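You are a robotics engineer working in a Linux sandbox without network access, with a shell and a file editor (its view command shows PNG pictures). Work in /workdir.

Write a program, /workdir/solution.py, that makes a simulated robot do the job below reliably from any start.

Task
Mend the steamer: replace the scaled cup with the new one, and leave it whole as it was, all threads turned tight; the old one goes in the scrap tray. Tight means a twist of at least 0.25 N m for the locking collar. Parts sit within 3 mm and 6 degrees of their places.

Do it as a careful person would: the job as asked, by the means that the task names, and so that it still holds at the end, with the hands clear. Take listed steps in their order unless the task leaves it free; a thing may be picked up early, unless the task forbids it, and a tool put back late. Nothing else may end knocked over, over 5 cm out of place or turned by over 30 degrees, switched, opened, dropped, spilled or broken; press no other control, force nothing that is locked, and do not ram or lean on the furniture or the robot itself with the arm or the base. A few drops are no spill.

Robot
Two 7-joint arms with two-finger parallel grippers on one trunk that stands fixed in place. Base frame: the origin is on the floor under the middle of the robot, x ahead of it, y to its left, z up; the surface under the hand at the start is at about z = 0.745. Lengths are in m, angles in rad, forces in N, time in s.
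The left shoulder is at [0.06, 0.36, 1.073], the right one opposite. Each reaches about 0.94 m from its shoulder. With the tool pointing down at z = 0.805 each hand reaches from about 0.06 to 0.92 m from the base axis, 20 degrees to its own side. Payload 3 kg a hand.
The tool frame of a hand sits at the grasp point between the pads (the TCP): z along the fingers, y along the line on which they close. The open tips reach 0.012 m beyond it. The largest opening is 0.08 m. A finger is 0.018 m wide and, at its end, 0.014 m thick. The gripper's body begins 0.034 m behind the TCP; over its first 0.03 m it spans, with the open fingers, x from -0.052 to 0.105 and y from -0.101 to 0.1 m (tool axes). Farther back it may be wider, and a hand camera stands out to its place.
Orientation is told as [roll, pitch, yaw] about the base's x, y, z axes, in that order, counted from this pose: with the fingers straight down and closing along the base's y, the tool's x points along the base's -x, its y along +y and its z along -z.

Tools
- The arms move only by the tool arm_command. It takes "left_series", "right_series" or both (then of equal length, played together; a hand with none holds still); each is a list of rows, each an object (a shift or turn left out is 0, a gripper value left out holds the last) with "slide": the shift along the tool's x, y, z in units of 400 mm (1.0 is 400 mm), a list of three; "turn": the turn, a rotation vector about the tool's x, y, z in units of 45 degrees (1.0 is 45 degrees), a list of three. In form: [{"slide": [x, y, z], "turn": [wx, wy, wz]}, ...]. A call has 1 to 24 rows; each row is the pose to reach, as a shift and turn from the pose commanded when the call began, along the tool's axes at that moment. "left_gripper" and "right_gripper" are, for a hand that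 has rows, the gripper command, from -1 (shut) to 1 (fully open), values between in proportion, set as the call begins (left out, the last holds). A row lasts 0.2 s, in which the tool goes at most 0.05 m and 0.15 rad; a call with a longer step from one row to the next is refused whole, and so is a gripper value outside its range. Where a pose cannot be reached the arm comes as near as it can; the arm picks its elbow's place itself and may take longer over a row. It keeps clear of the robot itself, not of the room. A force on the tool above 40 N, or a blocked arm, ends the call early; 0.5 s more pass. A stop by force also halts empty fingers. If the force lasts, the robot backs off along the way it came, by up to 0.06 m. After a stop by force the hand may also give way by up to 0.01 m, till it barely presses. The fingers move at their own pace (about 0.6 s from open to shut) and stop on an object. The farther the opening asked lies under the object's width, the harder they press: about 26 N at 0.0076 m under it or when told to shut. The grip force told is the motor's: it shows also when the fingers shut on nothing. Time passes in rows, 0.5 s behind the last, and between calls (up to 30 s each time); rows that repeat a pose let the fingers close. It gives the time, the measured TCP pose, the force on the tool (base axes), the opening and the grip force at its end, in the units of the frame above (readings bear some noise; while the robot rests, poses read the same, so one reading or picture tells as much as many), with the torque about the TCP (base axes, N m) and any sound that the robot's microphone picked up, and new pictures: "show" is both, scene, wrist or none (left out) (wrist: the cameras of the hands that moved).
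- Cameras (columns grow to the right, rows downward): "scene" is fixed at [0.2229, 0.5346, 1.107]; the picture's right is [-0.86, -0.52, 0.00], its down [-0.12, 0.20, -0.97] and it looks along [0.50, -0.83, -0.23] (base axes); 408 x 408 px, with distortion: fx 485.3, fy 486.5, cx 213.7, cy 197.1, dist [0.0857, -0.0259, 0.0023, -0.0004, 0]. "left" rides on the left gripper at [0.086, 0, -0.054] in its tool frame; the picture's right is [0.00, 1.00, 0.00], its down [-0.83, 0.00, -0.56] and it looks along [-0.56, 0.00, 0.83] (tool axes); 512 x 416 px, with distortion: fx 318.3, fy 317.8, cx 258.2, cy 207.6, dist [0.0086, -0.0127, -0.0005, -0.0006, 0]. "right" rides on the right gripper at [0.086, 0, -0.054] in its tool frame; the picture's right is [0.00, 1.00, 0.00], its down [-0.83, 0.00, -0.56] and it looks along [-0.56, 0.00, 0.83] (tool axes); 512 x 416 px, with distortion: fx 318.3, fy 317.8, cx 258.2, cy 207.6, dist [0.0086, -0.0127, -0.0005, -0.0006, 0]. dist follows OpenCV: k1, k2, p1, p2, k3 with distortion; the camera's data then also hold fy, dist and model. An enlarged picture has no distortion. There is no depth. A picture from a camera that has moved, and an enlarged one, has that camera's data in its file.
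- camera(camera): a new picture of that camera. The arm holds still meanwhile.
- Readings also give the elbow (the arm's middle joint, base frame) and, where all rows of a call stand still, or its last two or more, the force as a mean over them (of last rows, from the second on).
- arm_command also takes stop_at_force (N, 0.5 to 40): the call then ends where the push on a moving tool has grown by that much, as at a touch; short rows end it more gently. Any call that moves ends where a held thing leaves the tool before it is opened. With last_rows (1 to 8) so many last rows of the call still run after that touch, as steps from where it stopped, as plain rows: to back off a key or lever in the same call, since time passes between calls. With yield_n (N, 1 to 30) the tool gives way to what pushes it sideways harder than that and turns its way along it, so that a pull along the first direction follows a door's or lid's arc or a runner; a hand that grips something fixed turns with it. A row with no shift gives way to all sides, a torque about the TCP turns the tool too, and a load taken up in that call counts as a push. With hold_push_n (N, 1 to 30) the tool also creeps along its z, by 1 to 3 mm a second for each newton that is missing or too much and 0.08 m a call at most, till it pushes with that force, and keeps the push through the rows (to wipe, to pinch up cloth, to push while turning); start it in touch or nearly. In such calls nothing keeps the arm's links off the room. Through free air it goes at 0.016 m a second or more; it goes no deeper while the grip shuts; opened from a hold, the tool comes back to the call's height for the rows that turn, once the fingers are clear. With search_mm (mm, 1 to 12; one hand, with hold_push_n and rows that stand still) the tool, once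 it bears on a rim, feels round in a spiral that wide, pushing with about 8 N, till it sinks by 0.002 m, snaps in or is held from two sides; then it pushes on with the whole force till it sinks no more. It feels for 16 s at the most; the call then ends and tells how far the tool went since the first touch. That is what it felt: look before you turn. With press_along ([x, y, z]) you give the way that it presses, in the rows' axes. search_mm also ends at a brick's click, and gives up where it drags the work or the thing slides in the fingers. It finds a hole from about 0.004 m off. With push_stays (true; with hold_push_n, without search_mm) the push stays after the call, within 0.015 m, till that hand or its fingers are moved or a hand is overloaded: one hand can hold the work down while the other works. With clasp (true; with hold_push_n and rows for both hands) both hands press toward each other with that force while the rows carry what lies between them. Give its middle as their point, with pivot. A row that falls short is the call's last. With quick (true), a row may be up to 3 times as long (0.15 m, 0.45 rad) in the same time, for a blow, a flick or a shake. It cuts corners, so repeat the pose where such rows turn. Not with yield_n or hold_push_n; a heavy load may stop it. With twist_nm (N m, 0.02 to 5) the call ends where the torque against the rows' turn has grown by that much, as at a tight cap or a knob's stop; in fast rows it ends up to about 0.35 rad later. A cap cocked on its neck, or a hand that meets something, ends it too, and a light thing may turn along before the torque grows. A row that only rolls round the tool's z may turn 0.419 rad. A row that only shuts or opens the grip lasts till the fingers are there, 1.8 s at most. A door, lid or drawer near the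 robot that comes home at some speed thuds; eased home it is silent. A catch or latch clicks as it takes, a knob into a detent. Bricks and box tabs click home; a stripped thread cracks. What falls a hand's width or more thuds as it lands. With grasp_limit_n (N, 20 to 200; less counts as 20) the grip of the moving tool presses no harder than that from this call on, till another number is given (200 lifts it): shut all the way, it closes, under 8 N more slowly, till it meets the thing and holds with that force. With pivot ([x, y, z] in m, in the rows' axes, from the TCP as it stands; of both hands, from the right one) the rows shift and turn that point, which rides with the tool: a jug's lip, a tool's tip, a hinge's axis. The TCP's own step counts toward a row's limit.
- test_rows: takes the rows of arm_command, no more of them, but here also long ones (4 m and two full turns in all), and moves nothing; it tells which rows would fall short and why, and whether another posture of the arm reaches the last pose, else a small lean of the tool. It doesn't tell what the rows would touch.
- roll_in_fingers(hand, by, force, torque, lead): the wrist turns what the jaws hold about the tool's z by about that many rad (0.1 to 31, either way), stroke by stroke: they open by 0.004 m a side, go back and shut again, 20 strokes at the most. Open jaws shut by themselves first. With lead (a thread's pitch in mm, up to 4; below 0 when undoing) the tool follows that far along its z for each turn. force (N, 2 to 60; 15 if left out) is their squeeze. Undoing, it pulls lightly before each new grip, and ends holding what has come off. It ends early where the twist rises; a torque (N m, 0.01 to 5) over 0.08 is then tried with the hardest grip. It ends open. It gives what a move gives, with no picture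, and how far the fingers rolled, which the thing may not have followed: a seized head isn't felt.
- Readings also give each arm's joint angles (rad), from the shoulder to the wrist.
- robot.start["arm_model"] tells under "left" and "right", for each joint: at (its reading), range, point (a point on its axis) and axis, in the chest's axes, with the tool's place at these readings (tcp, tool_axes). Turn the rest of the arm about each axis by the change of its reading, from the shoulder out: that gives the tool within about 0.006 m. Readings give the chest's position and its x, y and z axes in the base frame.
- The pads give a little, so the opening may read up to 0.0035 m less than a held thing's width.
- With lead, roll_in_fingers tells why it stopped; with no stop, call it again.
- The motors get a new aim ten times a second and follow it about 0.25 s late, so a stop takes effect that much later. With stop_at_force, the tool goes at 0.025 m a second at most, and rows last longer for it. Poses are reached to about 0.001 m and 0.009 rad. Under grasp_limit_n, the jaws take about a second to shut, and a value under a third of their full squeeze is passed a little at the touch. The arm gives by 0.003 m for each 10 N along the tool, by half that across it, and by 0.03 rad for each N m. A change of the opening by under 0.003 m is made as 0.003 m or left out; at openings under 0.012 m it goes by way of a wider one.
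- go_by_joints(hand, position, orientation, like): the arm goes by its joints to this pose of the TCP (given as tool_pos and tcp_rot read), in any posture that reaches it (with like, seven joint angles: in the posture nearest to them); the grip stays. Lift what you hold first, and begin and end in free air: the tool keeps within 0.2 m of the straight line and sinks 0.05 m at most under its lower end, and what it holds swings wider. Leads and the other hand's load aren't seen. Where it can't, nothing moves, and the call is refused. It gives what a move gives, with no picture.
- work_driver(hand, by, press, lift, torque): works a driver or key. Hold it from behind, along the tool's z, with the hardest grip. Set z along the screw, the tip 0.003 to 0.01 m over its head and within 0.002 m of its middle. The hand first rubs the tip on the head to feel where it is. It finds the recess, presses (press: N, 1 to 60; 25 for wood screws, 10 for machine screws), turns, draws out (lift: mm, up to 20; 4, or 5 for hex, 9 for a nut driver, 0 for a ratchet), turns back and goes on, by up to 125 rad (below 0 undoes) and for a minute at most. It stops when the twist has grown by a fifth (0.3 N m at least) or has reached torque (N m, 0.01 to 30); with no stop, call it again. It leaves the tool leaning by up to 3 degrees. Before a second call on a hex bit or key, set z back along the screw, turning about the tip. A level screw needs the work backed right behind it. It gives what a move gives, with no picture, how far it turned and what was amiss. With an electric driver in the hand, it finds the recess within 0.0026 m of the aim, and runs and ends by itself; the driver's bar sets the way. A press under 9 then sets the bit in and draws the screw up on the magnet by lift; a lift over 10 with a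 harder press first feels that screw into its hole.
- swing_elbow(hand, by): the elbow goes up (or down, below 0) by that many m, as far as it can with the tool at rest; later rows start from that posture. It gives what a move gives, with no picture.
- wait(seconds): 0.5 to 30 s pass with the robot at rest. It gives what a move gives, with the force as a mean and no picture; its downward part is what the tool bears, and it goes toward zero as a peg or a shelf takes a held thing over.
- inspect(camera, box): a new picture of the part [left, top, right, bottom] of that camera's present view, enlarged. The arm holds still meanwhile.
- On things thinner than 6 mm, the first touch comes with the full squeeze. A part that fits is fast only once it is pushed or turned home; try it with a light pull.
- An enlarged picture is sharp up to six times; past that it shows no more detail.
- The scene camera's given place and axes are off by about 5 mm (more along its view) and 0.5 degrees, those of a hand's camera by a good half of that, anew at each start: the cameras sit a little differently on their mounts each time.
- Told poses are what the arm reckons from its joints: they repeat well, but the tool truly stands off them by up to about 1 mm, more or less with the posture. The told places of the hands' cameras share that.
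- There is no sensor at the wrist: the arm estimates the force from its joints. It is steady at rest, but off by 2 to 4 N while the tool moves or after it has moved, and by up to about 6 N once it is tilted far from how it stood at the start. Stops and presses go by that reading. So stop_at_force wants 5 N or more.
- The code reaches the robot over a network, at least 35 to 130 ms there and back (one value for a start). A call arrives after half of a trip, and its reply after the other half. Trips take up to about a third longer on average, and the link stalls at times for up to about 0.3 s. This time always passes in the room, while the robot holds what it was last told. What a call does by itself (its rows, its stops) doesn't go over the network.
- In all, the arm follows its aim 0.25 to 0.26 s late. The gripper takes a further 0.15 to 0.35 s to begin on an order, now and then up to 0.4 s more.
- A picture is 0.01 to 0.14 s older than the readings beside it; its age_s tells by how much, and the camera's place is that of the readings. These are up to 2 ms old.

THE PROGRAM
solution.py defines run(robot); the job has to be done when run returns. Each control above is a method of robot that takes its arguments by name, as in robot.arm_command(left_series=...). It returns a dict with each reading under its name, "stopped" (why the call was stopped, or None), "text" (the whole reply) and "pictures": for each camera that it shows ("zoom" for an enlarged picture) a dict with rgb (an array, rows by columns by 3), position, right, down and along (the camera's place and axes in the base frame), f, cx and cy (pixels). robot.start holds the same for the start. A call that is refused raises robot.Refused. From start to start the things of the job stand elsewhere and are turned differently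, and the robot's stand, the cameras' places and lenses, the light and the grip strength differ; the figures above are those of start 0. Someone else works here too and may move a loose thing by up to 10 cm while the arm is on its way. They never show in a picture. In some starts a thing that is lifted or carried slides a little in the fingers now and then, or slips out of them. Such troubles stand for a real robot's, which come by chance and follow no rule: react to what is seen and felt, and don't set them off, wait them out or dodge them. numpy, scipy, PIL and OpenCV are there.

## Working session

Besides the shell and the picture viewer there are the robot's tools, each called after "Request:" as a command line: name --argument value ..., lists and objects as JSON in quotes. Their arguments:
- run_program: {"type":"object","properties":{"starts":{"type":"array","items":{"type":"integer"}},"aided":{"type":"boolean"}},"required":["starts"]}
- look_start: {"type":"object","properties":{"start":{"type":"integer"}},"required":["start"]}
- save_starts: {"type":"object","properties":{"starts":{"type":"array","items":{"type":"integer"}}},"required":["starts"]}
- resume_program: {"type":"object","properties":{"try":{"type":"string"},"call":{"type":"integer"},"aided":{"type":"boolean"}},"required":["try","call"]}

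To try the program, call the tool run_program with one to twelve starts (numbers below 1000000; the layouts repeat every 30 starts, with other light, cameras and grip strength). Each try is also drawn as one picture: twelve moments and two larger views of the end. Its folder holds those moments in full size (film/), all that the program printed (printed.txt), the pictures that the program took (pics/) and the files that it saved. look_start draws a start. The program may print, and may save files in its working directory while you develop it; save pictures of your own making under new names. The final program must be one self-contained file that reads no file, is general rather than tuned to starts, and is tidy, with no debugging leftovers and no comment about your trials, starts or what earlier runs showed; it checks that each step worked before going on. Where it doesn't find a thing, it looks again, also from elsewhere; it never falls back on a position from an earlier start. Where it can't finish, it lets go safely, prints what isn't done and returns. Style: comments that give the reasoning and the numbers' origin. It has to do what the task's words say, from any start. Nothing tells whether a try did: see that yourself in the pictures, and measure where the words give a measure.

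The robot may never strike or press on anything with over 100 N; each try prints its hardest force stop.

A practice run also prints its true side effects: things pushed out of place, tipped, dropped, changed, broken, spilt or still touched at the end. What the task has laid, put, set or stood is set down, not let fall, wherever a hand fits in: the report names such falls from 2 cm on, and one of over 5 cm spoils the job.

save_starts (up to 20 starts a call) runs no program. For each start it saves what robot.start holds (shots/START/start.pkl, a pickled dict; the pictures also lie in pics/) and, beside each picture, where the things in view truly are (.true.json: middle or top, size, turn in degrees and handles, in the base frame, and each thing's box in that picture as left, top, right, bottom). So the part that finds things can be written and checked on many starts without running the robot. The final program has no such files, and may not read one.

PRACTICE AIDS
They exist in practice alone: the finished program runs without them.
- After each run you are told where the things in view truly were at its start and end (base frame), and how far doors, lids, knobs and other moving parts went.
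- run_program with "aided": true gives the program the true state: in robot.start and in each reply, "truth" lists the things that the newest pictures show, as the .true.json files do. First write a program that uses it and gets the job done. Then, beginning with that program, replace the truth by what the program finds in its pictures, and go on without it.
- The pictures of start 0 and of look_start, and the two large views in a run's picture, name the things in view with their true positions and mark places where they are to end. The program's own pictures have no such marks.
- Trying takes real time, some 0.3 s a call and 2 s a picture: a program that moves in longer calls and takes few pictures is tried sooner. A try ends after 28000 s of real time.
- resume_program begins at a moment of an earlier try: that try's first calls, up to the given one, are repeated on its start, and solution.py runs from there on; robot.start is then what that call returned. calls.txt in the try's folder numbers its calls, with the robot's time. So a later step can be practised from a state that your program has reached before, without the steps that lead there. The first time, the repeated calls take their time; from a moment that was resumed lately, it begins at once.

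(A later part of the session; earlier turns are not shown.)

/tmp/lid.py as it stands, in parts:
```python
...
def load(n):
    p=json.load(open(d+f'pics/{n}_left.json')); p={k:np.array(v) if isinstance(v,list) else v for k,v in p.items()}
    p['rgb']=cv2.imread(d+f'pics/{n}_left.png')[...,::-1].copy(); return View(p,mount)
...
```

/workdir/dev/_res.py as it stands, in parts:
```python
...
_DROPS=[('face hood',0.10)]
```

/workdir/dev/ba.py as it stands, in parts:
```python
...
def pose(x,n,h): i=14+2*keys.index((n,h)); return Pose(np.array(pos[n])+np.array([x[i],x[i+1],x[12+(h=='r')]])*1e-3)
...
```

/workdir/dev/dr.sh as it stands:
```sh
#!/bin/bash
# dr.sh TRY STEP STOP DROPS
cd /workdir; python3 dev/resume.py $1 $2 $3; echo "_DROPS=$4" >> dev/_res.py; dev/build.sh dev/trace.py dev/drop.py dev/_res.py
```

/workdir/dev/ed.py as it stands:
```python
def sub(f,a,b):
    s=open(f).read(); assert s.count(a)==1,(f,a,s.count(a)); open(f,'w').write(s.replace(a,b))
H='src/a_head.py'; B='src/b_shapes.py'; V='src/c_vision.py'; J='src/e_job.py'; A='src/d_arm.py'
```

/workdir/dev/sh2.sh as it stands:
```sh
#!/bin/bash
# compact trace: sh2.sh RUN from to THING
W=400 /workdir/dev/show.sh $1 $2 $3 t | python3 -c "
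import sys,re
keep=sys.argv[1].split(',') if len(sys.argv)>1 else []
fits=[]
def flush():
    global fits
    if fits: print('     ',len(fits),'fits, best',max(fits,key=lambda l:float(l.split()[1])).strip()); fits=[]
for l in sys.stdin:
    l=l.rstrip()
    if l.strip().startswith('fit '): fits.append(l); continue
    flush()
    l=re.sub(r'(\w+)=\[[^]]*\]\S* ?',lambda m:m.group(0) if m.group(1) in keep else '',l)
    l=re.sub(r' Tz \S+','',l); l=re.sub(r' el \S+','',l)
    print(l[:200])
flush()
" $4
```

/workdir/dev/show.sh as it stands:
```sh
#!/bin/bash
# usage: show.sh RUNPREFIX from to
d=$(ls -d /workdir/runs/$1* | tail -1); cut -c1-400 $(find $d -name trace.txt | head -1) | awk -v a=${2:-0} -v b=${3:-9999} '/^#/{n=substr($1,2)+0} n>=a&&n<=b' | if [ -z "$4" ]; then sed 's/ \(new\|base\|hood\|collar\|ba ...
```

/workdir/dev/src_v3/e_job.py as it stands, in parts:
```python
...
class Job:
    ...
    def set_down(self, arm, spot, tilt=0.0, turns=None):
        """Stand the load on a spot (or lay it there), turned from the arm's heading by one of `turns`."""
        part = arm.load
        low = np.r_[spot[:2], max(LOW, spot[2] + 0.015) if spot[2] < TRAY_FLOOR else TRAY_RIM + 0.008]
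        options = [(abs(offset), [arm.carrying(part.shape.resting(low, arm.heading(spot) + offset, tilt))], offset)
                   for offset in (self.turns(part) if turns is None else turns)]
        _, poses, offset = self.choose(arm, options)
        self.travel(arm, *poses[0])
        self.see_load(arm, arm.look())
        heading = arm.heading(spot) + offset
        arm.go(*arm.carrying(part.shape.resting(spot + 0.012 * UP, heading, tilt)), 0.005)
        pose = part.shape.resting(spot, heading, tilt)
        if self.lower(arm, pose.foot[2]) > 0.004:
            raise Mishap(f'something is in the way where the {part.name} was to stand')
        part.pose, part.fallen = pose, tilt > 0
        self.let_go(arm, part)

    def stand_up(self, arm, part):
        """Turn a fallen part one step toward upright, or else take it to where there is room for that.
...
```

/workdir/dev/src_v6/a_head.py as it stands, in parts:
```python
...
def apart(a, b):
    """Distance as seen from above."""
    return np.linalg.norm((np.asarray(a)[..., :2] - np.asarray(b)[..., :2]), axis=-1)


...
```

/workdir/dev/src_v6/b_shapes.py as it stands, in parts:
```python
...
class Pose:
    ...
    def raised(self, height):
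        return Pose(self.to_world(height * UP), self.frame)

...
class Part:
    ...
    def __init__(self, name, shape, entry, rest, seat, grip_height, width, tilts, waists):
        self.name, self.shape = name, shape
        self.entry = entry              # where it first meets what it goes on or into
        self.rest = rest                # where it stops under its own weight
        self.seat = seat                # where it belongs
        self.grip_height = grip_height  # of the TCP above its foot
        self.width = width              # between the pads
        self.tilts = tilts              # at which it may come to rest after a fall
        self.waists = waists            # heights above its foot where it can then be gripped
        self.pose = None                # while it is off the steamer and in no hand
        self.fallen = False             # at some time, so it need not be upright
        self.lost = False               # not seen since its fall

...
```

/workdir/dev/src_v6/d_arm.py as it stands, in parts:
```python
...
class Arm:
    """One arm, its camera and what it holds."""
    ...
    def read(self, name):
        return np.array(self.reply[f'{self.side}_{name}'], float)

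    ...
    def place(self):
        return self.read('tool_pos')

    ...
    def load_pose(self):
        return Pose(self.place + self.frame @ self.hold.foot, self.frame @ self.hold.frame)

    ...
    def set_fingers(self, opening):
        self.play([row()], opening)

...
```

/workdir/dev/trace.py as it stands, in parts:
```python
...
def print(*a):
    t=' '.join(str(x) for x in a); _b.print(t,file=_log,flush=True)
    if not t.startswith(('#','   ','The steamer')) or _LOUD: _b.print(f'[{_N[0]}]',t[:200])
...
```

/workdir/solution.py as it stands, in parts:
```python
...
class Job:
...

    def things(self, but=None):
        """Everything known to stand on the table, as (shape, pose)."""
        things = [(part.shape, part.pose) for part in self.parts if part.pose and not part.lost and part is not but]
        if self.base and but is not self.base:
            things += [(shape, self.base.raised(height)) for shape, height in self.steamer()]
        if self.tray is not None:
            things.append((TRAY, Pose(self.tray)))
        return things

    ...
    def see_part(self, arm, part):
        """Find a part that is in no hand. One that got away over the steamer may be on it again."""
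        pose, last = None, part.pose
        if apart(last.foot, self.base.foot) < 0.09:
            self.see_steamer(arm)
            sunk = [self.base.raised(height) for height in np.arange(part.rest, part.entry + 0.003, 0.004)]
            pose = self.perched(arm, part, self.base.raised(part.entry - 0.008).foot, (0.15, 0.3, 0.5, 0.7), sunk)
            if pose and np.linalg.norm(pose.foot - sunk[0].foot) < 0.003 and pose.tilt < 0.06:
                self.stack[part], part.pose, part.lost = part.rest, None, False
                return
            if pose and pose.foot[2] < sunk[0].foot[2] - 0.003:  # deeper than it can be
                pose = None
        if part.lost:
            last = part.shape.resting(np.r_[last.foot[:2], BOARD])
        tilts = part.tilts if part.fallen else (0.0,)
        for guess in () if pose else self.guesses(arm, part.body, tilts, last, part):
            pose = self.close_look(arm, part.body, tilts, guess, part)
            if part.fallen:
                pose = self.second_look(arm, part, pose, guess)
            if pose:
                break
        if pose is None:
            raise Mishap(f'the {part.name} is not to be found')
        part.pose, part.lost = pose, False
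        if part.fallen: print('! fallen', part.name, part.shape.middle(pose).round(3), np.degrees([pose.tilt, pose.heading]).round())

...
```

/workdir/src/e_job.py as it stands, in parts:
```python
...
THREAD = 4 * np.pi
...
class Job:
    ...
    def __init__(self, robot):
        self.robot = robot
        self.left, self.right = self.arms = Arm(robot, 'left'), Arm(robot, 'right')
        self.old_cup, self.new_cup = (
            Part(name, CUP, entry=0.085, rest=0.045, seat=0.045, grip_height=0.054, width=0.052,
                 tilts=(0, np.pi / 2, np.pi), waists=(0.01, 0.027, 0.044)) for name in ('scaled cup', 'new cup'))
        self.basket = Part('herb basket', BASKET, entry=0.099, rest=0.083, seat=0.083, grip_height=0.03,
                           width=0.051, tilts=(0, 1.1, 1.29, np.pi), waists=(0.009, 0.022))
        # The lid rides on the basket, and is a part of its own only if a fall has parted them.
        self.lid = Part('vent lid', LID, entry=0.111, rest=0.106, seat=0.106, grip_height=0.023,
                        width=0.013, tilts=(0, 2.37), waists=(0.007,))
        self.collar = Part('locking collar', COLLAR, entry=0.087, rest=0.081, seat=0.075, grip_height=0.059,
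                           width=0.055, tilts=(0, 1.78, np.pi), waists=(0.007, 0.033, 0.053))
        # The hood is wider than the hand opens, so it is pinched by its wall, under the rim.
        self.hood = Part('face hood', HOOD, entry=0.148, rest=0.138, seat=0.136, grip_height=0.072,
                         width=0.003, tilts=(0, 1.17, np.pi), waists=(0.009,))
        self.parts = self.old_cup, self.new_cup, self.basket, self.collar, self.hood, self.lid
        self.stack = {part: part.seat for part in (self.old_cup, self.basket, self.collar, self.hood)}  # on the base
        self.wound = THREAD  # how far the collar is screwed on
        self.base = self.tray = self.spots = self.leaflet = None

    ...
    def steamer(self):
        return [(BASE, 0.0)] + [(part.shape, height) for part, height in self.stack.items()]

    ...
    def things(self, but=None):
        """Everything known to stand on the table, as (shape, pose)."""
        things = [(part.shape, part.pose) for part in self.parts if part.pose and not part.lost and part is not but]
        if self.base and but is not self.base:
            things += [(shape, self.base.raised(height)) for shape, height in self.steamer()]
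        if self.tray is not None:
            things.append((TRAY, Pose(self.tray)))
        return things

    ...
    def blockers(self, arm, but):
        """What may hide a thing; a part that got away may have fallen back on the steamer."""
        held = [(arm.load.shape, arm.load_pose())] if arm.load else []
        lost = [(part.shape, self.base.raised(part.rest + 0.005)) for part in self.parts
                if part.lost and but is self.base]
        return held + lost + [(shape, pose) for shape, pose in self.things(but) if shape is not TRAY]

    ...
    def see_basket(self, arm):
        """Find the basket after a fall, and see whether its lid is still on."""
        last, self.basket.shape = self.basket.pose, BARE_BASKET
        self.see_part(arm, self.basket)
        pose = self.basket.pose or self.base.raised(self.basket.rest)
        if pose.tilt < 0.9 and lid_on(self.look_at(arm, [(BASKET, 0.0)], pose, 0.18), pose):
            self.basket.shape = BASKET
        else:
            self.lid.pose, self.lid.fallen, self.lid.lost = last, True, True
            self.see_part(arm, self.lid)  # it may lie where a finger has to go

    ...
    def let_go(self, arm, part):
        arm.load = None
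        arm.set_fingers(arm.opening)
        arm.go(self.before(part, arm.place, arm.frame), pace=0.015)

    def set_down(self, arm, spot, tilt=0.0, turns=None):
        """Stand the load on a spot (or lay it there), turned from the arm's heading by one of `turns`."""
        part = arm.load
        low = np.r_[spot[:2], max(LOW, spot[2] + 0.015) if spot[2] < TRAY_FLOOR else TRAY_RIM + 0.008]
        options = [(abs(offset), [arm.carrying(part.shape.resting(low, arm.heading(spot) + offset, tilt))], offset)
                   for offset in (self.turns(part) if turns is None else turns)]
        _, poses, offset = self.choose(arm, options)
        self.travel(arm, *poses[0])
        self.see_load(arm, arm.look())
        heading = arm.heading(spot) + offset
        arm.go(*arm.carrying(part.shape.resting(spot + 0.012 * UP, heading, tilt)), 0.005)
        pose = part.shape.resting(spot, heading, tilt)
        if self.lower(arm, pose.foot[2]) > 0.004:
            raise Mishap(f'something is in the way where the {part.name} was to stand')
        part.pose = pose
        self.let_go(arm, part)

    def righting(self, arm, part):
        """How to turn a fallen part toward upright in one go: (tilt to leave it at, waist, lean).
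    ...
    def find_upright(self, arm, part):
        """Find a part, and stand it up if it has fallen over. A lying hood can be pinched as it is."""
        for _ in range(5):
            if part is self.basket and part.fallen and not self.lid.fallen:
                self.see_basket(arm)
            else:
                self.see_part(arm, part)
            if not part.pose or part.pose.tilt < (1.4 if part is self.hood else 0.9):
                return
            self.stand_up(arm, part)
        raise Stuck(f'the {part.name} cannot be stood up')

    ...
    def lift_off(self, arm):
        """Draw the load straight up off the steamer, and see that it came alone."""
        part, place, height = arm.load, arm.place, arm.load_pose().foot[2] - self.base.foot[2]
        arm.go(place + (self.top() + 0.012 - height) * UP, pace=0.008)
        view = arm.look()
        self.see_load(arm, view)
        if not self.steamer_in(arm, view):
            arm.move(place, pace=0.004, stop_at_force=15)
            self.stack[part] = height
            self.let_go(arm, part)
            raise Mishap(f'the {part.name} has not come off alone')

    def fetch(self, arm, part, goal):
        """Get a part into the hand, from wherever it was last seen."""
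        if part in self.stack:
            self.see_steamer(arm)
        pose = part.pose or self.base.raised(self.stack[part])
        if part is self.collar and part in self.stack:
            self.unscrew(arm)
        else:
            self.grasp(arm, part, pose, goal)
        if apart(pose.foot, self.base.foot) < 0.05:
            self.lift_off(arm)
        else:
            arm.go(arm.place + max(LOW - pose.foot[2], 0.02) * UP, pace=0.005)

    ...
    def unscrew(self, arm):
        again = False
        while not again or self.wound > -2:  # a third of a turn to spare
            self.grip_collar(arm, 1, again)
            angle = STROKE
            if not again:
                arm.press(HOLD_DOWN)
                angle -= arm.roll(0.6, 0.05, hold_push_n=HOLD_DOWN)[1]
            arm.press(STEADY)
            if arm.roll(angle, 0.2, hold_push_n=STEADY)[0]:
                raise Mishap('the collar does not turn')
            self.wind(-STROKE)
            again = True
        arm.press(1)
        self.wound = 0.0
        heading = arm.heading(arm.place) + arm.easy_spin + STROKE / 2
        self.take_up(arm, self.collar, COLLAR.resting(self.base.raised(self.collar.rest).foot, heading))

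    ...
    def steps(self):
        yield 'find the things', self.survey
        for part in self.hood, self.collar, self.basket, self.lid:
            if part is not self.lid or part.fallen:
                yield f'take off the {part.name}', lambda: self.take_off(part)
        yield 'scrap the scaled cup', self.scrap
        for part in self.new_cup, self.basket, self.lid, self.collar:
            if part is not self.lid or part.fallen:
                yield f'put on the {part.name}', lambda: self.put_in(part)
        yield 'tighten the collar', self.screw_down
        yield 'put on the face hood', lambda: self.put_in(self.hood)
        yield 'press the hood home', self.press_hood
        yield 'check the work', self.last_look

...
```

```bash
cd /workdir; W=400 dev/show.sh 055 120 195 t | grep -v "^ *fit" | sed -E 's/ el [-0-9.]+//; s/(new|sca|hood|lid|tray|basket)=\[[^]]*\][^ ]* ?//g' | cut -c1-230
```

```text
#120 307.6 l _move2<go<travel [0.7023 0.5405 0.8428] [-0.48 -0.04 0.05] F [1 1 0] Tz 0.19 w 0.0025 q[-0.2 0.8 -0.3 1.6 0.8 1.1 -0.8] 
#121 308.8 l _move2<go<travel [0.7007 0.5429 0.8413] [-0.48 0.01 0.17] F [1 -0 -0] Tz 0.14 w 0.0025 q[-0.1 0.8 -0.3 1.6 0.8 1.1 -0.7] 
#122 pic left set_down<carry_away<take_off collar=[0.710 0.110 0.866]y-90 base=[0.710 0.110 0.796]y-90
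       find_held 0.57 [0.7086 0.4920 0.7680] tilt 1.1  shift [0.9 1.8 -0.8]
#123 310.5 l _move2<go<set_down [0.7016 0.5424 0.8300] [-0.49 0.01 0.18] F [0 1 0] Tz 0.12 w 0.0025 q[-0.1 0.8 -0.3 1.6 0.8 1.1 -0.7] 
#124 312.2 l _move2<lower<set_down [0.7014 0.5429 0.8149] [-0.50 0.00 0.17] F [1 2 5] Tz -0.01 w 0.0025 q[-0.1 0.8 -0.3 1.6 0.8 1.1 -0.7] 
#125 313.4 l set_fingers<let_go<set_down [0.7012 0.5414 0.8128] [-0.49 0.00 0.17] F [1 1 1] Tz 0.01 w 0.0295 q[-0.1 0.8 -0.3 1.6 0.8 1.1 -0.7] 
#126 315.0 l _move2<go<let_go [0.6973 0.5633 0.8536] [-0.49 0.00 0.17] F [2 -1 1] Tz 0.07 w 0.0295 q[-0.2 0.7 -0.3 1.6 0.8 1.1 -0.7] 
#127 316.1 l _move2<go<travel [0.6975 0.5636 0.8835] [-0.49 0.00 0.17] F [2 1 1] Tz -0.09 w 0.0295 q[-0.2 0.7 -0.3 1.6 0.8 1.2 -0.7] 
#128 319.0 l _move2<go<travel [0.6906 0.1168 0.9628] [-0.00 0.00 -0.37] F [3 -1 -0] Tz 0.12 w 0.0295 q[0.6 0.5 -0.3 1.7 0.2 1.0 -0.1] 
#129 pic left look_at<close_look<see_steamer collar=[0.710 0.110 0.866]y-90 base=[0.710 0.110 0.796]y-90 
#130 324.7 l _move2<go<travel [0.7090 0.1099 0.9282] [0.00 0.01 -3.05] F [1 0 1] Tz 0.14 w 0.0295 q[0.2 0.6 0.2 1.6 -0.1 1.0 -2.6] 
#131 326.1 l set_fingers<approach<grip_collar [0.7094 0.1094 0.9283] [-0.00 0.00 -3.05] F [3 0 1] Tz 0.25 w 0.075 q[0.2 0.6 0.2 1.6 -0.1 1.0 -2.6] 
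#132 pic left approach<grip_collar<unscrew collar=[0.710 0.110 0.866]y-90 base=[0.710 0.110 0.796]y-90 
#133 328.8 l _move2<approach<grip_collar [0.7089 0.1095 0.8871] [0.00 -0.00 -3.05] F [2 -1 0] Tz 0.19 w 0.075 q[0.2 0.7 0.2 1.6 -0.1 0.9 -2.6] 
#134 330.7 l set_fingers<shut_on<grip_collar [0.7088 0.1100 0.8871] [0.00 -0.00 -3.05] F [2 0 1] Tz 0.18 w 0.0533 q[0.2 0.7 0.2 1.6 -0.1 0.9 -2.6] 
#135 332.5 l press<unscrew<fetch [0.7092 0.1099 0.8867] [0.00 0.01 -3.06] F [-8 6 25] Tz 0.00 w 0.0533 q[0.2 0.7 0.2 1.6 -0.1 0.9 -2.6] 
#136 335.5 l roll<unscrew<fetch [0.7099 0.1091 0.8862] [0.01 0.00 -2.46] F [-6 4 24] Tz 0.06 w 0.0533 q[0.3 0.7 0.1 1.6 -0.0 0.9 -2.1] 
#137 337.3 l press<unscrew<fetch [0.7098 0.1091 0.8863] [0.01 0.00 -2.46] F [-0 1 10] Tz 0.07 w 0.0533 q[0.3 0.7 0.1 1.6 -0.0 0.9 -2.1] 
#138 341.1 l roll<unscrew<fetch [0.7111 0.1106 0.8875] [0.00 0.00 0.74] F [1 3 12] Tz -0.01 w 0.0533 q[0.7 0.7 -0.5 1.6 0.4 0.9 0.9] 
#139 342.9 l press<grip_collar<unscrew [0.7108 0.1106 0.8876] [-0.00 0.00 0.74] F [6 2 2] Tz -0.02 w 0.0533 q[0.7 0.7 -0.5 1.6 0.4 0.9 0.9] 
#140 344.4 l set_fingers<grip_collar<unscrew [0.7110 0.1106 0.8876] [0.00 0.00 0.74] F [1 1 0] Tz 0.04 w 0.0753 q[0.7 0.7 -0.5 1.6 0.4 0.9 0.9] 
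#141 347.0 l roll<grip_collar<unscrew [0.7092 0.1094 0.8864] [-0.00 -0.00 -2.87] F [2 -0 1] Tz 0.07 w 0.0753 q[0.2 0.7 0.2 1.6 -0.2 0.9 -2.4] 
#142 348.2 l _move2<go<grip_collar [0.7102 0.1113 0.8879] [0.01 -0.00 -3.04] F [0 0 0] Tz 0.15 w 0.0753 q[0.2 0.7 0.2 1.6 -0.2 0.9 -2.6] 
#143 350.0 l set_fingers<shut_on<grip_collar [0.7103 0.1099 0.8882] [0.00 -0.00 -3.04] F [-1 -2 0] Tz 0.16 w 0.053 q[0.2 0.7 0.2 1.6 -0.2 0.9 -2.6] 
#144 351.7 l press<unscrew<fetch [0.7104 0.1099 0.8881] [0.00 0.00 -3.04] F [-3 -1 10] Tz 0.18 w 0.053 q[0.2 0.7 0.2 1.6 -0.2 0.9 -2.6] 
#145 356.2 l roll<unscrew<fetch [0.7103 0.1099 0.8896] [0.00 0.00 0.75] F [-3 -2 10] Tz -0.01 w 0.0527 q[0.7 0.7 -0.4 1.6 0.3 0.9 0.9] 
#146 358.0 l press<grip_collar<unscrew [0.7103 0.1099 0.8897] [0.00 0.01 0.75] F [-2 -2 2] Tz 0.00 w 0.0527 q[0.7 0.7 -0.4 1.6 0.3 0.9 0.9] 
#147 359.2 l set_fingers<grip_collar<unscrew [0.7105 0.1104 0.8892] [-0.00 0.00 0.75] F [3 -1 1] Tz 0.09 w 0.0747 q[0.7 0.7 -0.4 1.6 0.3 0.9 0.9] 
#148 361.9 l roll<grip_collar<unscrew [0.7105 0.1108 0.8887] [0.00 -0.01 -2.86] F [2 0 2] Tz 0.16 w 0.0747 q[0.1 0.7 0.3 1.6 -0.2 0.9 -2.4] 
#149 363.1 l _move2<go<grip_collar [0.7106 0.1096 0.8911] [0.00 0.00 -3.05] F [2 0 -1] Tz 0.09 w 0.0747 q[0.1 0.7 0.3 1.6 -0.2 0.9 -2.5] 
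#150 365.0 l set_fingers<shut_on<grip_collar [0.7106 0.1095 0.8911] [0.00 0.00 -3.05] F [2 0 -1] Tz 0.11 w 0.0539 q[0.1 0.7 0.3 1.6 -0.2 0.9 -2.5] 
#151 366.8 l press<unscrew<fetch [0.7107 0.1094 0.8911] [0.00 0.00 -3.05] F [-2 2 10] Tz 0.10 w 0.0539 q[0.1 0.7 0.3 1.6 -0.2 0.9 -2.5] 
#152 371.2 l roll<unscrew<fetch [0.7105 0.1095 0.8932] [0.00 -0.00 0.74] F [-3 2 10] Tz 0.23 w 0.0539 q[0.6 0.7 -0.3 1.6 0.3 0.9 1.0] 
#153 373.0 l press<grip_collar<unscrew [0.7105 0.1096 0.8932] [0.00 -0.00 0.74] F [0 0 0] Tz 0.23 w 0.0539 q[0.6 0.7 -0.3 1.6 0.3 0.9 1.0] 
#154 374.2 l set_fingers<grip_collar<unscrew [0.7104 0.1096 0.8929] [0.00 -0.00 0.75] F [2 -0 1] Tz 0.20 w 0.075 q[0.6 0.7 -0.3 1.6 0.3 0.9 1.0] 
#155 376.8 l roll<grip_collar<unscrew [0.7103 0.1097 0.8929] [0.00 0.00 -2.88] F [0 0 1] Tz 0.04 w 0.075 q[0.1 0.7 0.3 1.6 -0.3 0.9 -2.4] 
#156 378.0 l _move2<go<grip_collar [0.7105 0.1098 0.8919] [0.00 0.00 -3.04] F [1 -1 0] Tz 0.06 w 0.075 q[0.1 0.7 0.4 1.6 -0.3 0.9 -2.5] 
#157 379.6 l set_fingers<shut_on<grip_collar [0.7106 0.1096 0.8920] [0.00 0.00 -3.04] F [1 -1 0] Tz 0.07 w 0.0542 q[0.1 0.7 0.3 1.6 -0.3 0.9 -2.5] 
#158 381.4 l press<unscrew<fetch [0.7107 0.1096 0.8920] [0.00 0.00 -3.04] F [-3 0 9] Tz 0.06 w 0.0542 q[0.1 0.7 0.3 1.6 -0.3 0.9 -2.5] 
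#159 385.8 l roll<unscrew<fetch [0.7109 0.1098 0.8927] [0.00 -0.01 0.76] F [1 1 10] Tz 0.12 w 0.0542 q[0.6 0.7 -0.3 1.6 0.2 0.9 1.0] 
#160 387.6 l press<unscrew<fetch [0.7106 0.1098 0.8928] [-0.00 -0.00 0.76] F [1 0 1] Tz 0.16 w 0.0542 q[0.6 0.7 -0.3 1.6 0.2 0.9 1.0] 
#161 389.0 l _move2<go<lift_off [0.7110 0.1102 0.9327] [-0.00 -0.01 0.76] F [3 -0 1] Tz 0.05 w 0.0357 q[0.6 0.6 -0.3 1.6 0.2 1.0 1.0] stopped in row 6 (left hand): the held thing left the tool; the commanded pose is now the measur
take off the locking collar: the locking collar slipped out of the fingers
#162 390.6 l back_off<attempt<run [0.7110 0.1101 0.9329] [-0.00 -0.01 0.76] F [2 0 0] Tz 0.04 w 0.0 q[0.6 0.6 -0.3 1.6 0.2 1.0 1.0] 
#163 392.0 l set_fingers<back_off<attempt [0.7110 0.1101 0.9329] [-0.00 -0.01 0.76] F [2 -0 0] Tz 0.03 w 0.0753 q[0.6 0.6 -0.3 1.6 0.2 1.0 1.0] 
#164 393.7 l _move2<back_off<attempt [0.7104 0.1105 0.9728] [-0.00 -0.01 0.76] F [1 -0 -0] Tz 0.08 w 0.0753 q[0.6 0.6 -0.3 1.5 0.2 1.1 1.0] 
#165 396.4 l _move2<go<travel [0.6891 0.1169 0.9548] [0.00 -0.01 -0.37] F [2 1 0] Tz 0.18 w 0.0753 q[0.5 0.5 -0.1 1.7 0.1 1.0 -0.0] 
#166 pic left look_at<close_look<see_steamer collar=[0.711 0.110 0.872]y61 base=[0.711 0.110 0.796]y-89 
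#167 399.7 l _move2<go<travel [0.7105 0.1189 0.9857] [-0.00 0.00 -1.67] F [2 0 0] Tz 0.21 w 0.0753 q[0.3 0.5 0.1 1.5 -0.1 1.1 -1.3] 
#168 pic left look_at<perched<see_part collar=[0.711 0.110 0.872]y61 base=[0.711 0.110 0.796]y-89 
#169 404.8 l _move2<go<travel [0.7040 0.1003 0.9872] [-0.00 0.01 0.93] F [0 0 1] Tz 0.23 w 0.0753 q[0.6 0.5 -0.3 1.5 0.2 1.1 1.2] 
#170 pic left look_at<perched<see_part collar=[0.711 0.110 0.872]y61 base=[0.711 0.110 0.796]y-89 
! perched locking collar 0.84 [0.71  0.109 0.871] 0.0
#171 412.9 l _move2<go<travel [0.6899 0.1167 0.9645] [0.00 0.00 -0.37] F [1 0 1] Tz 0.26 w 0.0753 q[0.5 0.5 -0.1 1.7 0.1 1.0 -0.0] 
#172 pic left look_at<close_look<see_steamer collar=[0.711 0.110 0.872]y61 base=[0.711 0.110 0.796]y-89 
#173 418.7 l _move2<go<travel [0.7102 0.1091 0.9337] [-0.00 0.00 -3.05] F [2 -2 1] Tz 0.24 w 0.0753 q[0.1 0.6 0.3 1.6 -0.2 1.0 -2.6] 
#174 419.4 l set_fingers<approach<grip_collar [0.7102 0.1090 0.9339] [-0.00 0.00 -3.05] F [2 -2 1] Tz 0.23 w 0.0753 q[0.1 0.6 0.3 1.6 -0.2 1.0 -2.6] 
#175 pic left approach<grip_collar<unscrew collar=[0.711 0.110 0.872]y61 base=[0.711 0.110 0.796]y-89 
#176 422.2 l _move2<approach<grip_collar [0.7095 0.1079 0.8926] [-0.00 0.00 -3.05] F [2 -2 1] Tz 0.22 w 0.0753 q[0.1 0.7 0.3 1.6 -0.2 0.9 -2.6] 
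#177 424.3 l set_fingers<shut_on<grip_collar [0.7096 0.1096 0.8924] [0.00 0.00 -3.05] F [2 1 1] Tz 0.14 w 0.0533 q[0.1 0.7 0.3 1.6 -0.2 0.9 -2.6] 
#178 426.1 l press<unscrew<fetch [0.7103 0.1094 0.8914] [0.00 0.01 -3.05] F [-7 4 23] Tz 0.17 w 0.053 q[0.1 0.7 0.3 1.6 -0.2 0.9 -2.6] 
#179 429.1 l roll<unscrew<fetch [0.7159 0.1112 0.8913] [0.00 0.01 -2.48] F [10 5 23] Tz -0.75 w 0.0527 q[0.2 0.7 0.2 1.6 -0.2 0.9 -2.0] 
#180 430.9 l press<unscrew<fetch [0.7142 0.1121 0.8913] [0.01 0.01 -2.46] F [10 4 11] Tz -0.01 w 0.0527 q[0.2 0.7 0.2 1.6 -0.2 0.9 -2.0] 
#181 434.9 l roll<unscrew<fetch [0.7112 0.1083 0.8914] [0.00 -0.00 0.74] F [4 0 9] Tz -0.64 w 0.0527 q[0.7 0.7 -0.3 1.6 0.3 0.9 1.0] 
#182 436.7 l press<unscrew<fetch [0.7108 0.1087 0.8914] [0.00 -0.00 0.76] F [4 -1 1] Tz -0.21 w 0.0527 q[0.7 0.7 -0.3 1.6 0.3 0.9 1.0] 
#183 439.1 l _move2<go<lift_off [0.7096 0.1092 0.9540] [-0.00 0.00 0.77] F [1 -1 0] Tz 0.18 w 0.0527 q[0.7 0.6 -0.4 1.6 0.2 1.0 1.0] 
#184 pic left lift_off<fetch<take_off collar=[0.715 0.114 0.934]y-106 base=[0.712 0.113 0.796]y101 
       find_held 0.76 [0.7139 0.1129 0.8959] tilt 1.4  shift [-6.6 -0.9 0.6]
#185 442.6 l _move2<go<travel [0.5911 0.0777 0.9515] [-0.00 -0.02 -0.47] F [4 -1 -0] Tz 0.13 w 0.0527 q[0.6 0.3 -0.2 2.0 0.1 0.8 -0.0] 
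#186 444.6 l _move2<go<travel [0.5911 0.0787 0.8264] [-0.00 -0.02 -0.48] F [2 -1 0] Tz 0.37 w 0.0527 q[0.6 0.5 -0.1 2.0 0.1 0.6 -0.1] 
#188 446.7 l _move2<go<travel [0.4849 0.0442 0.8266] [0.00 -0.02 -0.62] F [2 -0 -1] Tz 0.08 w 0.0527 q[0.7 0.4 -0.1 2.3 0.1 0.4 -0.0] 
#189 pic left set_down<carry_away<take_off collar=[0.491 0.040 0.807]1y174 base=[0.712 0.113 0.796]y101 
       find_held 0.73 [0.4909 0.0386 0.7690] tilt 0.3  shift [-1.1 -1.0 -0.2]
#190 448.4 l _move2<go<set_down [0.4839 0.0450 0.8142] [0.00 -0.02 -0.62] F [3 1 0] Tz 0.09 w 0.0527 q[0.7 0.4 -0.1 2.3 0.1 0.4 -0.0] 
#191 450.0 l _move2<lower<set_down [0.4843 0.0452 0.8016] [-0.00 -0.02 -0.62] F [1 -1 1] Tz 0.11 w 0.0527 q[0.7 0.4 -0.1 2.3 0.1 0.4 -0.1] stopped in row 5 (left hand): force
#192 451.2 l set_fingers<let_go<set_down [0.4843 0.0452 0.8016] [-0.00 -0.02 -0.62] F [2 -1 1] Tz 0.12 w 0.0747 q[0.7 0.4 -0.1 2.3 0.1 0.4 -0.1] 
#193 452.6 l _move2<go<let_go [0.4837 0.0459 0.8451] [-0.00 -0.02 -0.62] F [1 -0 0] Tz 0.17 w 0.0747 q[0.7 0.3 -0.1 2.3 0.1 0.5 -0.0] 
#194 455.6 l _move2<go<travel [0.3396 0.3796 1.1431] [-0.00 -0.00 -0.00] F [2 -2 1] Tz 0.14 w 0.0747 q[0.3 -1.0 -0.3 2.6 -0.2 1.4 0.2] 
The steamer is mended, and the scaled cup is in the tray.
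```

```bash
cd /workdir; cat > /tmp/e1.py <<'EOF'
import sys; sys.path.insert(0,'dev')
from ed import *
sub(J,"""        if part is self.collar and part in self.stack:
            self.unscrew(arm)
""","""        if part is self.collar and self.threaded:  # turning it once it lies loose would drag the base round
            self.unscrew(arm)
""")
sub(J,"""        self.wound = THREAD  # how far the collar is screwed on
""","""        self.threaded, self.wound = True, THREAD  # whether the collar is in its thread, and how far
""")
sub(J,"""        self.wound = 0.0
        heading""","""        self.threaded, self.wound = False, 0.0
        heading""")
sub(J,"""            self.stack[part] = height
            self.let_go(arm, part)
""","""            self.stack[part], self.threaded = height, part is self.collar
            self.let_go(arm, part)
""")
EOF
python3 /tmp/e1.py
cat > dev/drop.py <<'EOF'

ATTEMPTS=5
_move=Arm.move
def _move2(s,place,frame=None,pace=0.04,**k):
    job=_JOB[0]
    while s.load and s.load.name=='new cup' and _DROPS and _DROPS[0][0]=='scaled cup': _DROPS.pop(0)
    if s.load and _DROPS and s.load.name==_DROPS[0][0] and s.load_pose().tilt<0.8:
        f=s.load_pose().foot
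        r0,r1=apart(f,job.base.foot),apart(place-s.place+f,job.base.foot); R=_DROPS[0][1]
        if R<0:
            # over the steamer, with its foot that far above its place of rest
            r0=f[2]-job.base.foot[2]-s.load.rest if r0<0.02 and r1<0.02 else 9; r1=r0+place[2]-s.place[2]; R=-R
        if min(r0,r1)<R<max(r0,r1):
            _DROPS.pop(0); print('! drop at',R)
            _move(s,s.place+(place-s.place)*(R-r0)/(r1-r0),None,pace)
            s.set_fingers(0.075 if s.span>0.02 else 0.03)
    return _move(s,place,frame,pace,**k)
Arm.move=_move2
EOF
sed -i 's/job.wound,job.base,job.tray,job.spots=s\[.wound.\]/job.threaded=s["wound"]>0; job.wound,job.base,job.tray,job.spots=s["wound"]/' dev/trace.py; grep -n "threaded" dev/trace.py
dev/dr.sh 034_start9 1 10 "[('face hood',-0.02),('locking collar',-0.04),('herb basket',-0.025),('new cup',-0.048),('herb basket',-0.022),('locking collar',-0.045),('face hood',-0.015)]"
```

```text
56:    job.threaded=s["wound"]>0; job.wound,job.base,job.tray,job.spots=s["wound"],P(s['base']),s['tray'],s['spots'].astype(float)
/workdir/runs/034_start9 call 4 take off the face hood
```

Request:
resume_program --try "034_start9" --call 4 --aided true

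```text
start 9: the program ran to its end; ended at 813 s after 490 calls; force stops 1, the hardest at 57 N; side effects: none; picture: runs/056_start9/film.png
truly, at the start (base frame, m): new cup middle [0.714, 0.179, 0.781], turned 0.0 degrees; vent lid middle [0.71, 0.01, 0.872], turned -90.0 degrees; locking collar middle [0.71, 0.01, 0.866], turned -90.0 degrees; face hood middle [0.71, 0.01, 0.935], turned -90.0 degrees; scrap top [0.625, -0.265, 0.758], turned -90.0 degrees; scrap tray middle [0.625, -0.265, 0.765], turned -90.0 degrees; steamer base middle [0.71, 0.01, 0.796], turned -90.0 degrees
truly, at the end (base frame, m): vent lid middle [0.711, 0.012, 0.872], turned -90.0 degrees; locking collar middle [0.711, 0.011, 0.866], turned 56.0 degrees; face hood middle [0.711, 0.011, 0.935], turned 38.0 degrees; scaled cup middle [0.627, -0.26, 0.785], turned -110.0 degrees; scrap top [0.626, -0.265, 0.758], turned -90.0 degrees
[23] ! drop at 0.02
[25] take off the face hood: the face hood slipped out of the fingers
[29] take off the face hood: the left arm was stopped: stopped in row 6 (left hand): the force on the tool passed its limit at 57 N (the readings are from after the stop); the commanded pose is now the mea
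[38] ! perched face hood 0.9 [0.711 0.01  0.936] 0.3
[93] ! drop at 0.04
[95] take off the locking collar: the locking collar slipped out of the fingers
[104] ! perched locking collar 0.81 [0.712 0.01  0.872] 0.0
[131] ! drop at 0.025
[133] take off the herb basket: the herb basket slipped out of the fingers
[142] ! perched herb basket 0.74 [0.711 0.011 0.852] 5.4
[142] ! fallen herb basket [0.711 0.011 0.852] [  5. -21.]
[216] ! drop at 0.048
[218] put on the new cup: the new cup slipped out of the fingers
[227] ! perched new cup 0.78 [0.713 0.01  0.855] 14.9
[227] ! fallen new cup [0.713 0.01  0.855] [ 15. -27.]
[249] ! second 0.7 0.0021
[249] ! fallen herb basket [ 0.382 -0.182  0.757] [0. 6.]
[255] put on the herb basket: the herb basket is no longer where it was
[262] ! second 0.7 0.0018
[262] ! fallen herb basket [ 0.381 -0.182  0.758] [ 0. 15.]
[276] ! drop at 0.022
[278] put on the herb basket: the herb basket slipped out of the fingers
[287] ! perched herb basket 0.72 [0.71  0.011 0.852] 5.4
[287] ! fallen herb basket [0.71  0.011 0.852] [  5. -24.]
[310] ! second 0.81 0.001
[310] ! fallen locking collar [0.71  0.39  0.781] [ 0. -0.]
[322] ! drop at 0.045
[324] put on the locking collar: the locking collar slipped out of the fingers
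[333] ! perched locking collar 0.81 [0.709 0.011 0.872] 0.1
[381] ! second 0.93 0.0004
[381] ! fallen face hood [ 0.448 -0.027  0.79 ] [ 0. -0.]
[396] ! drop at 0.015
[398] put on the face hood: the face hood slipped out of the fingers
[407] ! perched face hood 0.15 [0.712 0.018 0.946] 17.0
[415] ! second 0.76 0.0012
[415] ! fallen face hood [0.73  0.208 0.799] [180.  -7.]
[437] put on the face hood: something is in the way where the face hood was to stand
[446] ! perched face hood 0.2 [ 0.446 -0.044  0.794] 66.2
[454] ! second 0.88 0.0007
[454] ! fallen face hood [ 0.457 -0.045  0.787] [67. 27.]
```

```bash
cd /workdir; cat > /tmp/e1.py <<'EOF'
import sys; sys.path.insert(0,'dev')
from ed import *
sub(J,"""        \"\"\"Everything known to stand on the table, as (shape, pose).\"\"\"
        things = [(part.shape, part.pose) for part in self.parts if part.pose and not part.lost and part is not but]
""","""        \"\"\"Everything on the table, as (shape, pose). A part that got away may be back on the steamer.\"\"\"
        things = [(part.shape, self.base.raised(part.rest + 0.005) if part.lost else part.pose)
                  for part in self.parts if part.pose and part is not but]
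""")
sub(J,"""        \"\"\"What may hide a thing; a part that got away may have fallen back on the steamer.\"\"\"
        held = [(arm.load.shape, arm.load_pose())] if arm.load else []
        lost = [(part.shape, self.base.raised(part.rest + 0.005)) for part in self.parts
                if part.lost and but is self.base]
        return held + lost + [(shape, pose)""","""        \"\"\"What may hide a thing from that hand's camera.\"\"\"
        held = [(arm.load.shape, arm.load_pose())] if arm.load else []
        return held + [(shape, pose)""")
sub(J,"""        part.pose = pose
        self.let_go(arm, part)

    def righting""","""        part.pose, part.fallen = pose, tilt > 0
        self.let_go(arm, part)

    def righting""")
sub(J,"""        self.base = self.tray = self.spots""","""        self.parted = False  # the lid from the basket
        self.base = self.tray = self.spots""")
sub(J,"""            self.lid.pose, self.lid.fallen, self.lid.lost = last, True, True
""","""            self.parted, self.lid.pose, self.lid.fallen, self.lid.lost = True, last, True, True
""")
sub(J,"part.fallen and not self.lid.fallen:","part.fallen and not self.parted:")
s=open(J).read().replace("if part is not self.lid or part.fallen:","if part is not self.lid or self.parted:"); open(J,'w').write(s)
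sub(B,"self.fallen = False             # at some time, so it need not be upright","self.fallen = False             # so it need not be upright")
EOF
python3 /tmp/e1.py; dev/sh2.sh 056 415 460 hood | cut -c1-200 | grep -v "test left"
```

```text
#415 pic left look_at<second_look<see_part hood=[0.728 0.208 0.798]180y86 
      1 fits, best fit 0.76 [0.7291 0.2086 0.8433]
! second 0.76 0.0012
! fallen face hood [0.73  0.208 0.799] [180.  -7.]
#417 677.9 l _move2<go<travel [0.7446 0.2362 0.8719] [-0.37 -0.78 -1.55] F [-0 2 0] w 0.0304 q[-0.4 1.1 0.6 1.2 0.2 1.4 -1.7]
#418 679.2 l _move2<go<travel [0.7477 0.2404 0.8665] [0.00 -0.95 -2.06] F [-0 1 4] w 0.0304 q[-0.4 1.2 0.7 1.0 0.2 1.5 -2.1]
#419 680.2 l _move2<go<travel [0.7470 0.2408 0.8614] [-0.00 -0.95 -2.06] F [-0 2 1] w 0.0304 q[-0.4 1.2 0.7 1.0 0.2 1.5 -2.1]
#420 681.8 l set_fingers<approach<stand_up [0.7470 0.2408 0.8614] [-0.00 -0.95 -2.06] F [-0 2 2] w 0.0715 q[-0.4 1.2 0.7 1.0 0.2 1.5 -2.1]
#421 pic left approach<stand_up<find_upright hood=[0.728 0.208 0.798]180y86 
      1 fits, best fit 0.62 [0.7299 0.2087 0.8430]
#422 684.7 l _move2<approach<stand_up [0.7297 0.2074 0.8347] [-0.00 -0.95 -2.06] F [1 -0 2] w 0.0715 q[-0.4 1.2 0.7 1.2 0.2 1.4 -2.1]
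#423 686.3 l set_fingers<shut_on<stand_up [0.7301 0.2076 0.8368] [0.01 -0.95 -2.06] F [-1 -1 9] w 0.053 q[-0.4 1.2 0.7 1.2 0.2 1.4 -2.1]
#424 687.9 l _move2<go<stand_up [0.7296 0.2071 0.8597] [0.01 -0.95 -2.06] F [-2 2 2] w 0.053 q[-0.4 1.1 0.7 1.2 0.2 1.4 -2.1]
#425 688.9 l _move2<go<stand_up [0.7299 0.2080 0.8617] [0.01 -0.95 -2.06] F [-0 2 2] w 0.053 q[-0.4 1.1 0.7 1.2 0.2 1.4 -2.1]
#427 690.5 l _move2<go<travel [0.7300 0.2082 0.9046] [0.01 -0.95 -2.06] F [-1 0 2] w 0.053 q[-0.4 1.0 0.7 1.2 0.3 1.4 -2.1]
#428 694.7 l _move2<go<travel [0.4282 -0.0570 0.9051] [-0.00 0.92 -2.68] F [-0 1 -2] w 0.0528 q[1.3 0.4 -0.2 2.2 -1.1 1.0 -0.8]
#429 696.4 l _move2<go<travel [0.4264 -0.0570 0.8057] [-0.01 0.92 -2.68] F [-1 1 -1] w 0.0528 q[1.2 0.6 -0.2 2.1 -1.2 0.9 -0.6]
#430 pic left set_down<stand_up<find_upright hood=[0.460 -0.040 0.816]73y151 
       find_held 0.66 [0.4249 -0.0572 0.8066] tilt 67.1  shift [5.3 -0.3 2.0]
#431 698.2 l _move2<go<set_down [0.4243 -0.0597 0.7900] [0.00 0.82 -2.68] F [-1 3 -1] w 0.0528 q[1.2 0.6 -0.2 2.1 -1.2 0.8 -0.6]
#432 699.3 l _move2<lower<set_down [0.4245 -0.0593 0.7883] [0.00 0.82 -2.68] F [-1 1 -1] w 0.0528 q[1.2 0.6 -0.2 2.1 -1.2 0.8 -0.6] stopped in row 3 (left hand): force
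#433 700.6 l _move2<lower<set_down [0.4242 -0.0590 0.7843] [-0.00 0.83 -2.68] F [-1 0 -0] w 0.0525 q[1.2 0.6 -0.2 2.1 -1.2 0.8 -0.6] stopped in row 4 (left hand): force
#434 701.6 l _move2<lower<abandon [0.4240 -0.0598 0.7820] [-0.01 0.83 -2.69] F [-0 1 -1] w 0.0525 q[1.2 0.6 -0.2 2.1 -1.2 0.8 -0.6] stopped in row 2 (left hand): force
#435 703.2 l _move2<lower<abandon [0.4232 -0.0597 0.7724] [0.00 0.83 -2.68] F [-0 -0 1] w 0.0525 q[1.2 0.6 -0.2 2.1 -1.2 0.8 -0.6] stopped in row 5 (left hand): force
#436 704.3 l set_fingers<let_go<abandon [0.4241 -0.0599 0.7726] [-0.01 0.82 -2.68] F [-1 2 -1] w 0.0723 q[1.2 0.6 -0.2 2.1 -1.2 0.8 -0.6]
#437 705.9 l _move2<go<let_go [0.3942 -0.0744 0.8036] [-0.01 0.82 -2.68] F [-1 1 -1] w 0.0723 q[1.2 0.6 -0.1 2.1 -1.1 0.9 -0.6]
put on the face hood: something is in the way where the face hood was to stand
#438 707.4 l back_off<attempt<run [0.3942 -0.0744 0.8035] [-0.01 0.82 -2.68] F [-1 1 -1] w 0.0723 q[1.2 0.6 -0.1 2.1 -1.1 0.9 -0.6]
#439 708.1 l set_fingers<back_off<attempt [0.3942 -0.0744 0.8035] [-0.01 0.82 -2.68] F [-1 1 -1] w 0.0723 q[1.2 0.6 -0.1 2.1 -1.1 0.9 -0.6]
#440 709.9 l _move2<back_off<attempt [0.3680 -0.0879 0.8312] [-0.01 0.82 -2.68] F [1 2 -0] w 0.0723 q[1.2 0.5 -0.1 2.1 -1.1 0.9 -0.7]
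#441 713.9 l _move2<go<travel [0.4076 -0.0434 0.9355] [0.00 0.00 -0.86] F [-1 0 0] w 0.0723 q[0.9 0.1 -0.0 2.3 0.0 0.7 -0.0]
#442 pic left look_at<close_look<see_part hood=[0.457 -0.045 0.787]67y159 
      52 fits, best fit 0.31 [0.4070 -0.0597 0.7779]
#443 718.5 l _move2<go<travel [0.4282 -0.0521 0.9183] [0.00 -0.00 -2.16] F [1 0 0] w 0.0723 q[0.8 0.2 0.0 2.2 -0.0 0.7 -1.3]
#444 pic left look_at<perched<second_look hood=[0.457 -0.045 0.787]67y159 
#445 723.5 l _move2<go<travel [0.4124 -0.0636 0.9184] [-0.00 -0.01 0.44] F [-1 2 -0] w 0.0723 q[1.1 0.2 -0.2 2.2 0.1 0.7 1.3]
#446 pic left look_at<perched<second_look hood=[0.457 -0.045 0.787]67y159 
      96 fits, best fit 0.28 [0.4121 -0.0659 0.7761]
! perched face hood 0.2 [ 0.446 -0.044  0.794] 66.2
#447 728.9 l _move2<go<travel [0.3020 -0.0594 1.1199] [-0.00 0.00 0.00] F [-1 2 1] w 0.0723 q[1.2 -0.2 -0.1 2.2 -0.0 1.2 1.1]
#448 pic left overviews<guesses<see_part hood=[0.457 -0.045 0.787]67y159 
#449 747.8 l _move2<go<travel [0.4296 -0.0582 0.9349] [0.00 0.00 0.52] F [-1 1 1] w 0.0723 q[1.1 0.2 -0.3 2.2 0.1 0.8 1.3]
#450 pic left look_at<close_look<see_part hood=[0.457 -0.045 0.787]67y159 
      54 fits, best fit 0.83 [0.4205 -0.0629 0.7694]
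#451 750.4 l _move2<go<travel [0.4346 -0.0555 0.9263] [0.00 0.00 0.46] F [0 2 1] w 0.0723 q[1.1 0.2 -0.3 2.2 0.1 0.7 1.2]
#452 pic left look_at<close_look<second_look hood=[0.457 -0.045 0.787]67y159 
      54 fits, best fit 0.83 [0.4203 -0.0634 0.7693]
#453 756.8 l _move2<go<travel [0.4588 -0.0387 0.9070] [0.00 -0.00 -2.11] F [-0 1 0] w 0.0723 q[0.7 0.3 0.0 2.2 -0.0 0.7 -1.3]
#454 pic left look_at<second_look<see_part hood=[0.457 -0.045 0.787]67y159 
      1 fits, best fit 0.88 [0.4196 -0.0631 0.7705]
! second 0.88 0.0007
! fallen face hood [ 0.457 -0.045  0.787] [67. 27.]
#456 761.0 l _move2<go<travel [0.5025 -0.0539 0.8854] [0.67 -0.36 2.20] F [-2 3 2] w 0.0723 q[0.2 0.8 0.4 1.5 0.2 1.4 -3.4]
#457 762.0 l _move2<go<travel [0.5025 -0.0543 0.8752] [0.67 -0.37 2.20] F [-0 2 4] w 0.0723 q[0.3 0.8 0.4 1.5 0.2 1.4 -3.4]
#458 763.1 l set_fingers<approach<grasp [0.5026 -0.0543 0.8752] [0.67 -0.37 2.20] F [-0 2 4] w 0.0302 q[0.3 0.8 0.4 1.5 0.2 1.4 -3.4]
#459 pic left approach<grasp<fetch hood=[0.457 -0.045 0.787]67y159 
      1 fits, best fit 0.77 [0.4205 -0.0633 0.7703]
#460 766.2 l _move2<approach<grasp [0.4713 -0.0597 0.8419] [0.67 -0.37 2.20] F [0 1 4] w 0.0302 q[0.3 0.8 0.5 1.6 0.3 1.3 -3.4]
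```

```bash
cd /workdir; cat > /tmp/e1.py <<'EOF'
import sys; sys.path.insert(0,'dev')
from ed import *
sub(J,"""        \"\"\"Everything on the table, as (shape, pose). A part that got away may be back on the steamer.\"\"\"
        things = [(part.shape, self.base.raised(part.rest + 0.005) if part.lost else part.pose)
                  for part in self.parts if part.pose and part is not but]
""","""        \"\"\"Everything on the table, as (shape, pose). A part that got away over the steamer may be on it.\"\"\"
        things = [(part.shape, self.base.raised(part.rest + 0.005) if part.lost else part.pose) for part in self.parts
                  if part.pose and part is not but and (not part.lost or self.above_base(part.pose))]
""")
sub(J,"""    def things(self, but=None):
""","""    def above_base(self, pose):
        return apart(pose.foot, self.base.foot) < 0.09

    def things(self, but=None):
""")
sub(J,"        if apart(last.foot, self.base.foot) < 0.09:\n","        if self.above_base(last):\n")
EOF
python3 /tmp/e1.py; dev/build.sh dev/trace.py; python3 -c "import ast;ast.parse(open('solution.py').read())"; cat dev/build.sh
```

```text
#!/bin/bash
cd /workdir; cat src/[a-e]_*.py "$@" > solution.py; python3 -m pyflakes solution.py 2>/dev/null; python3 -c "import ast;ast.parse(open('solution.py').read())"
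```

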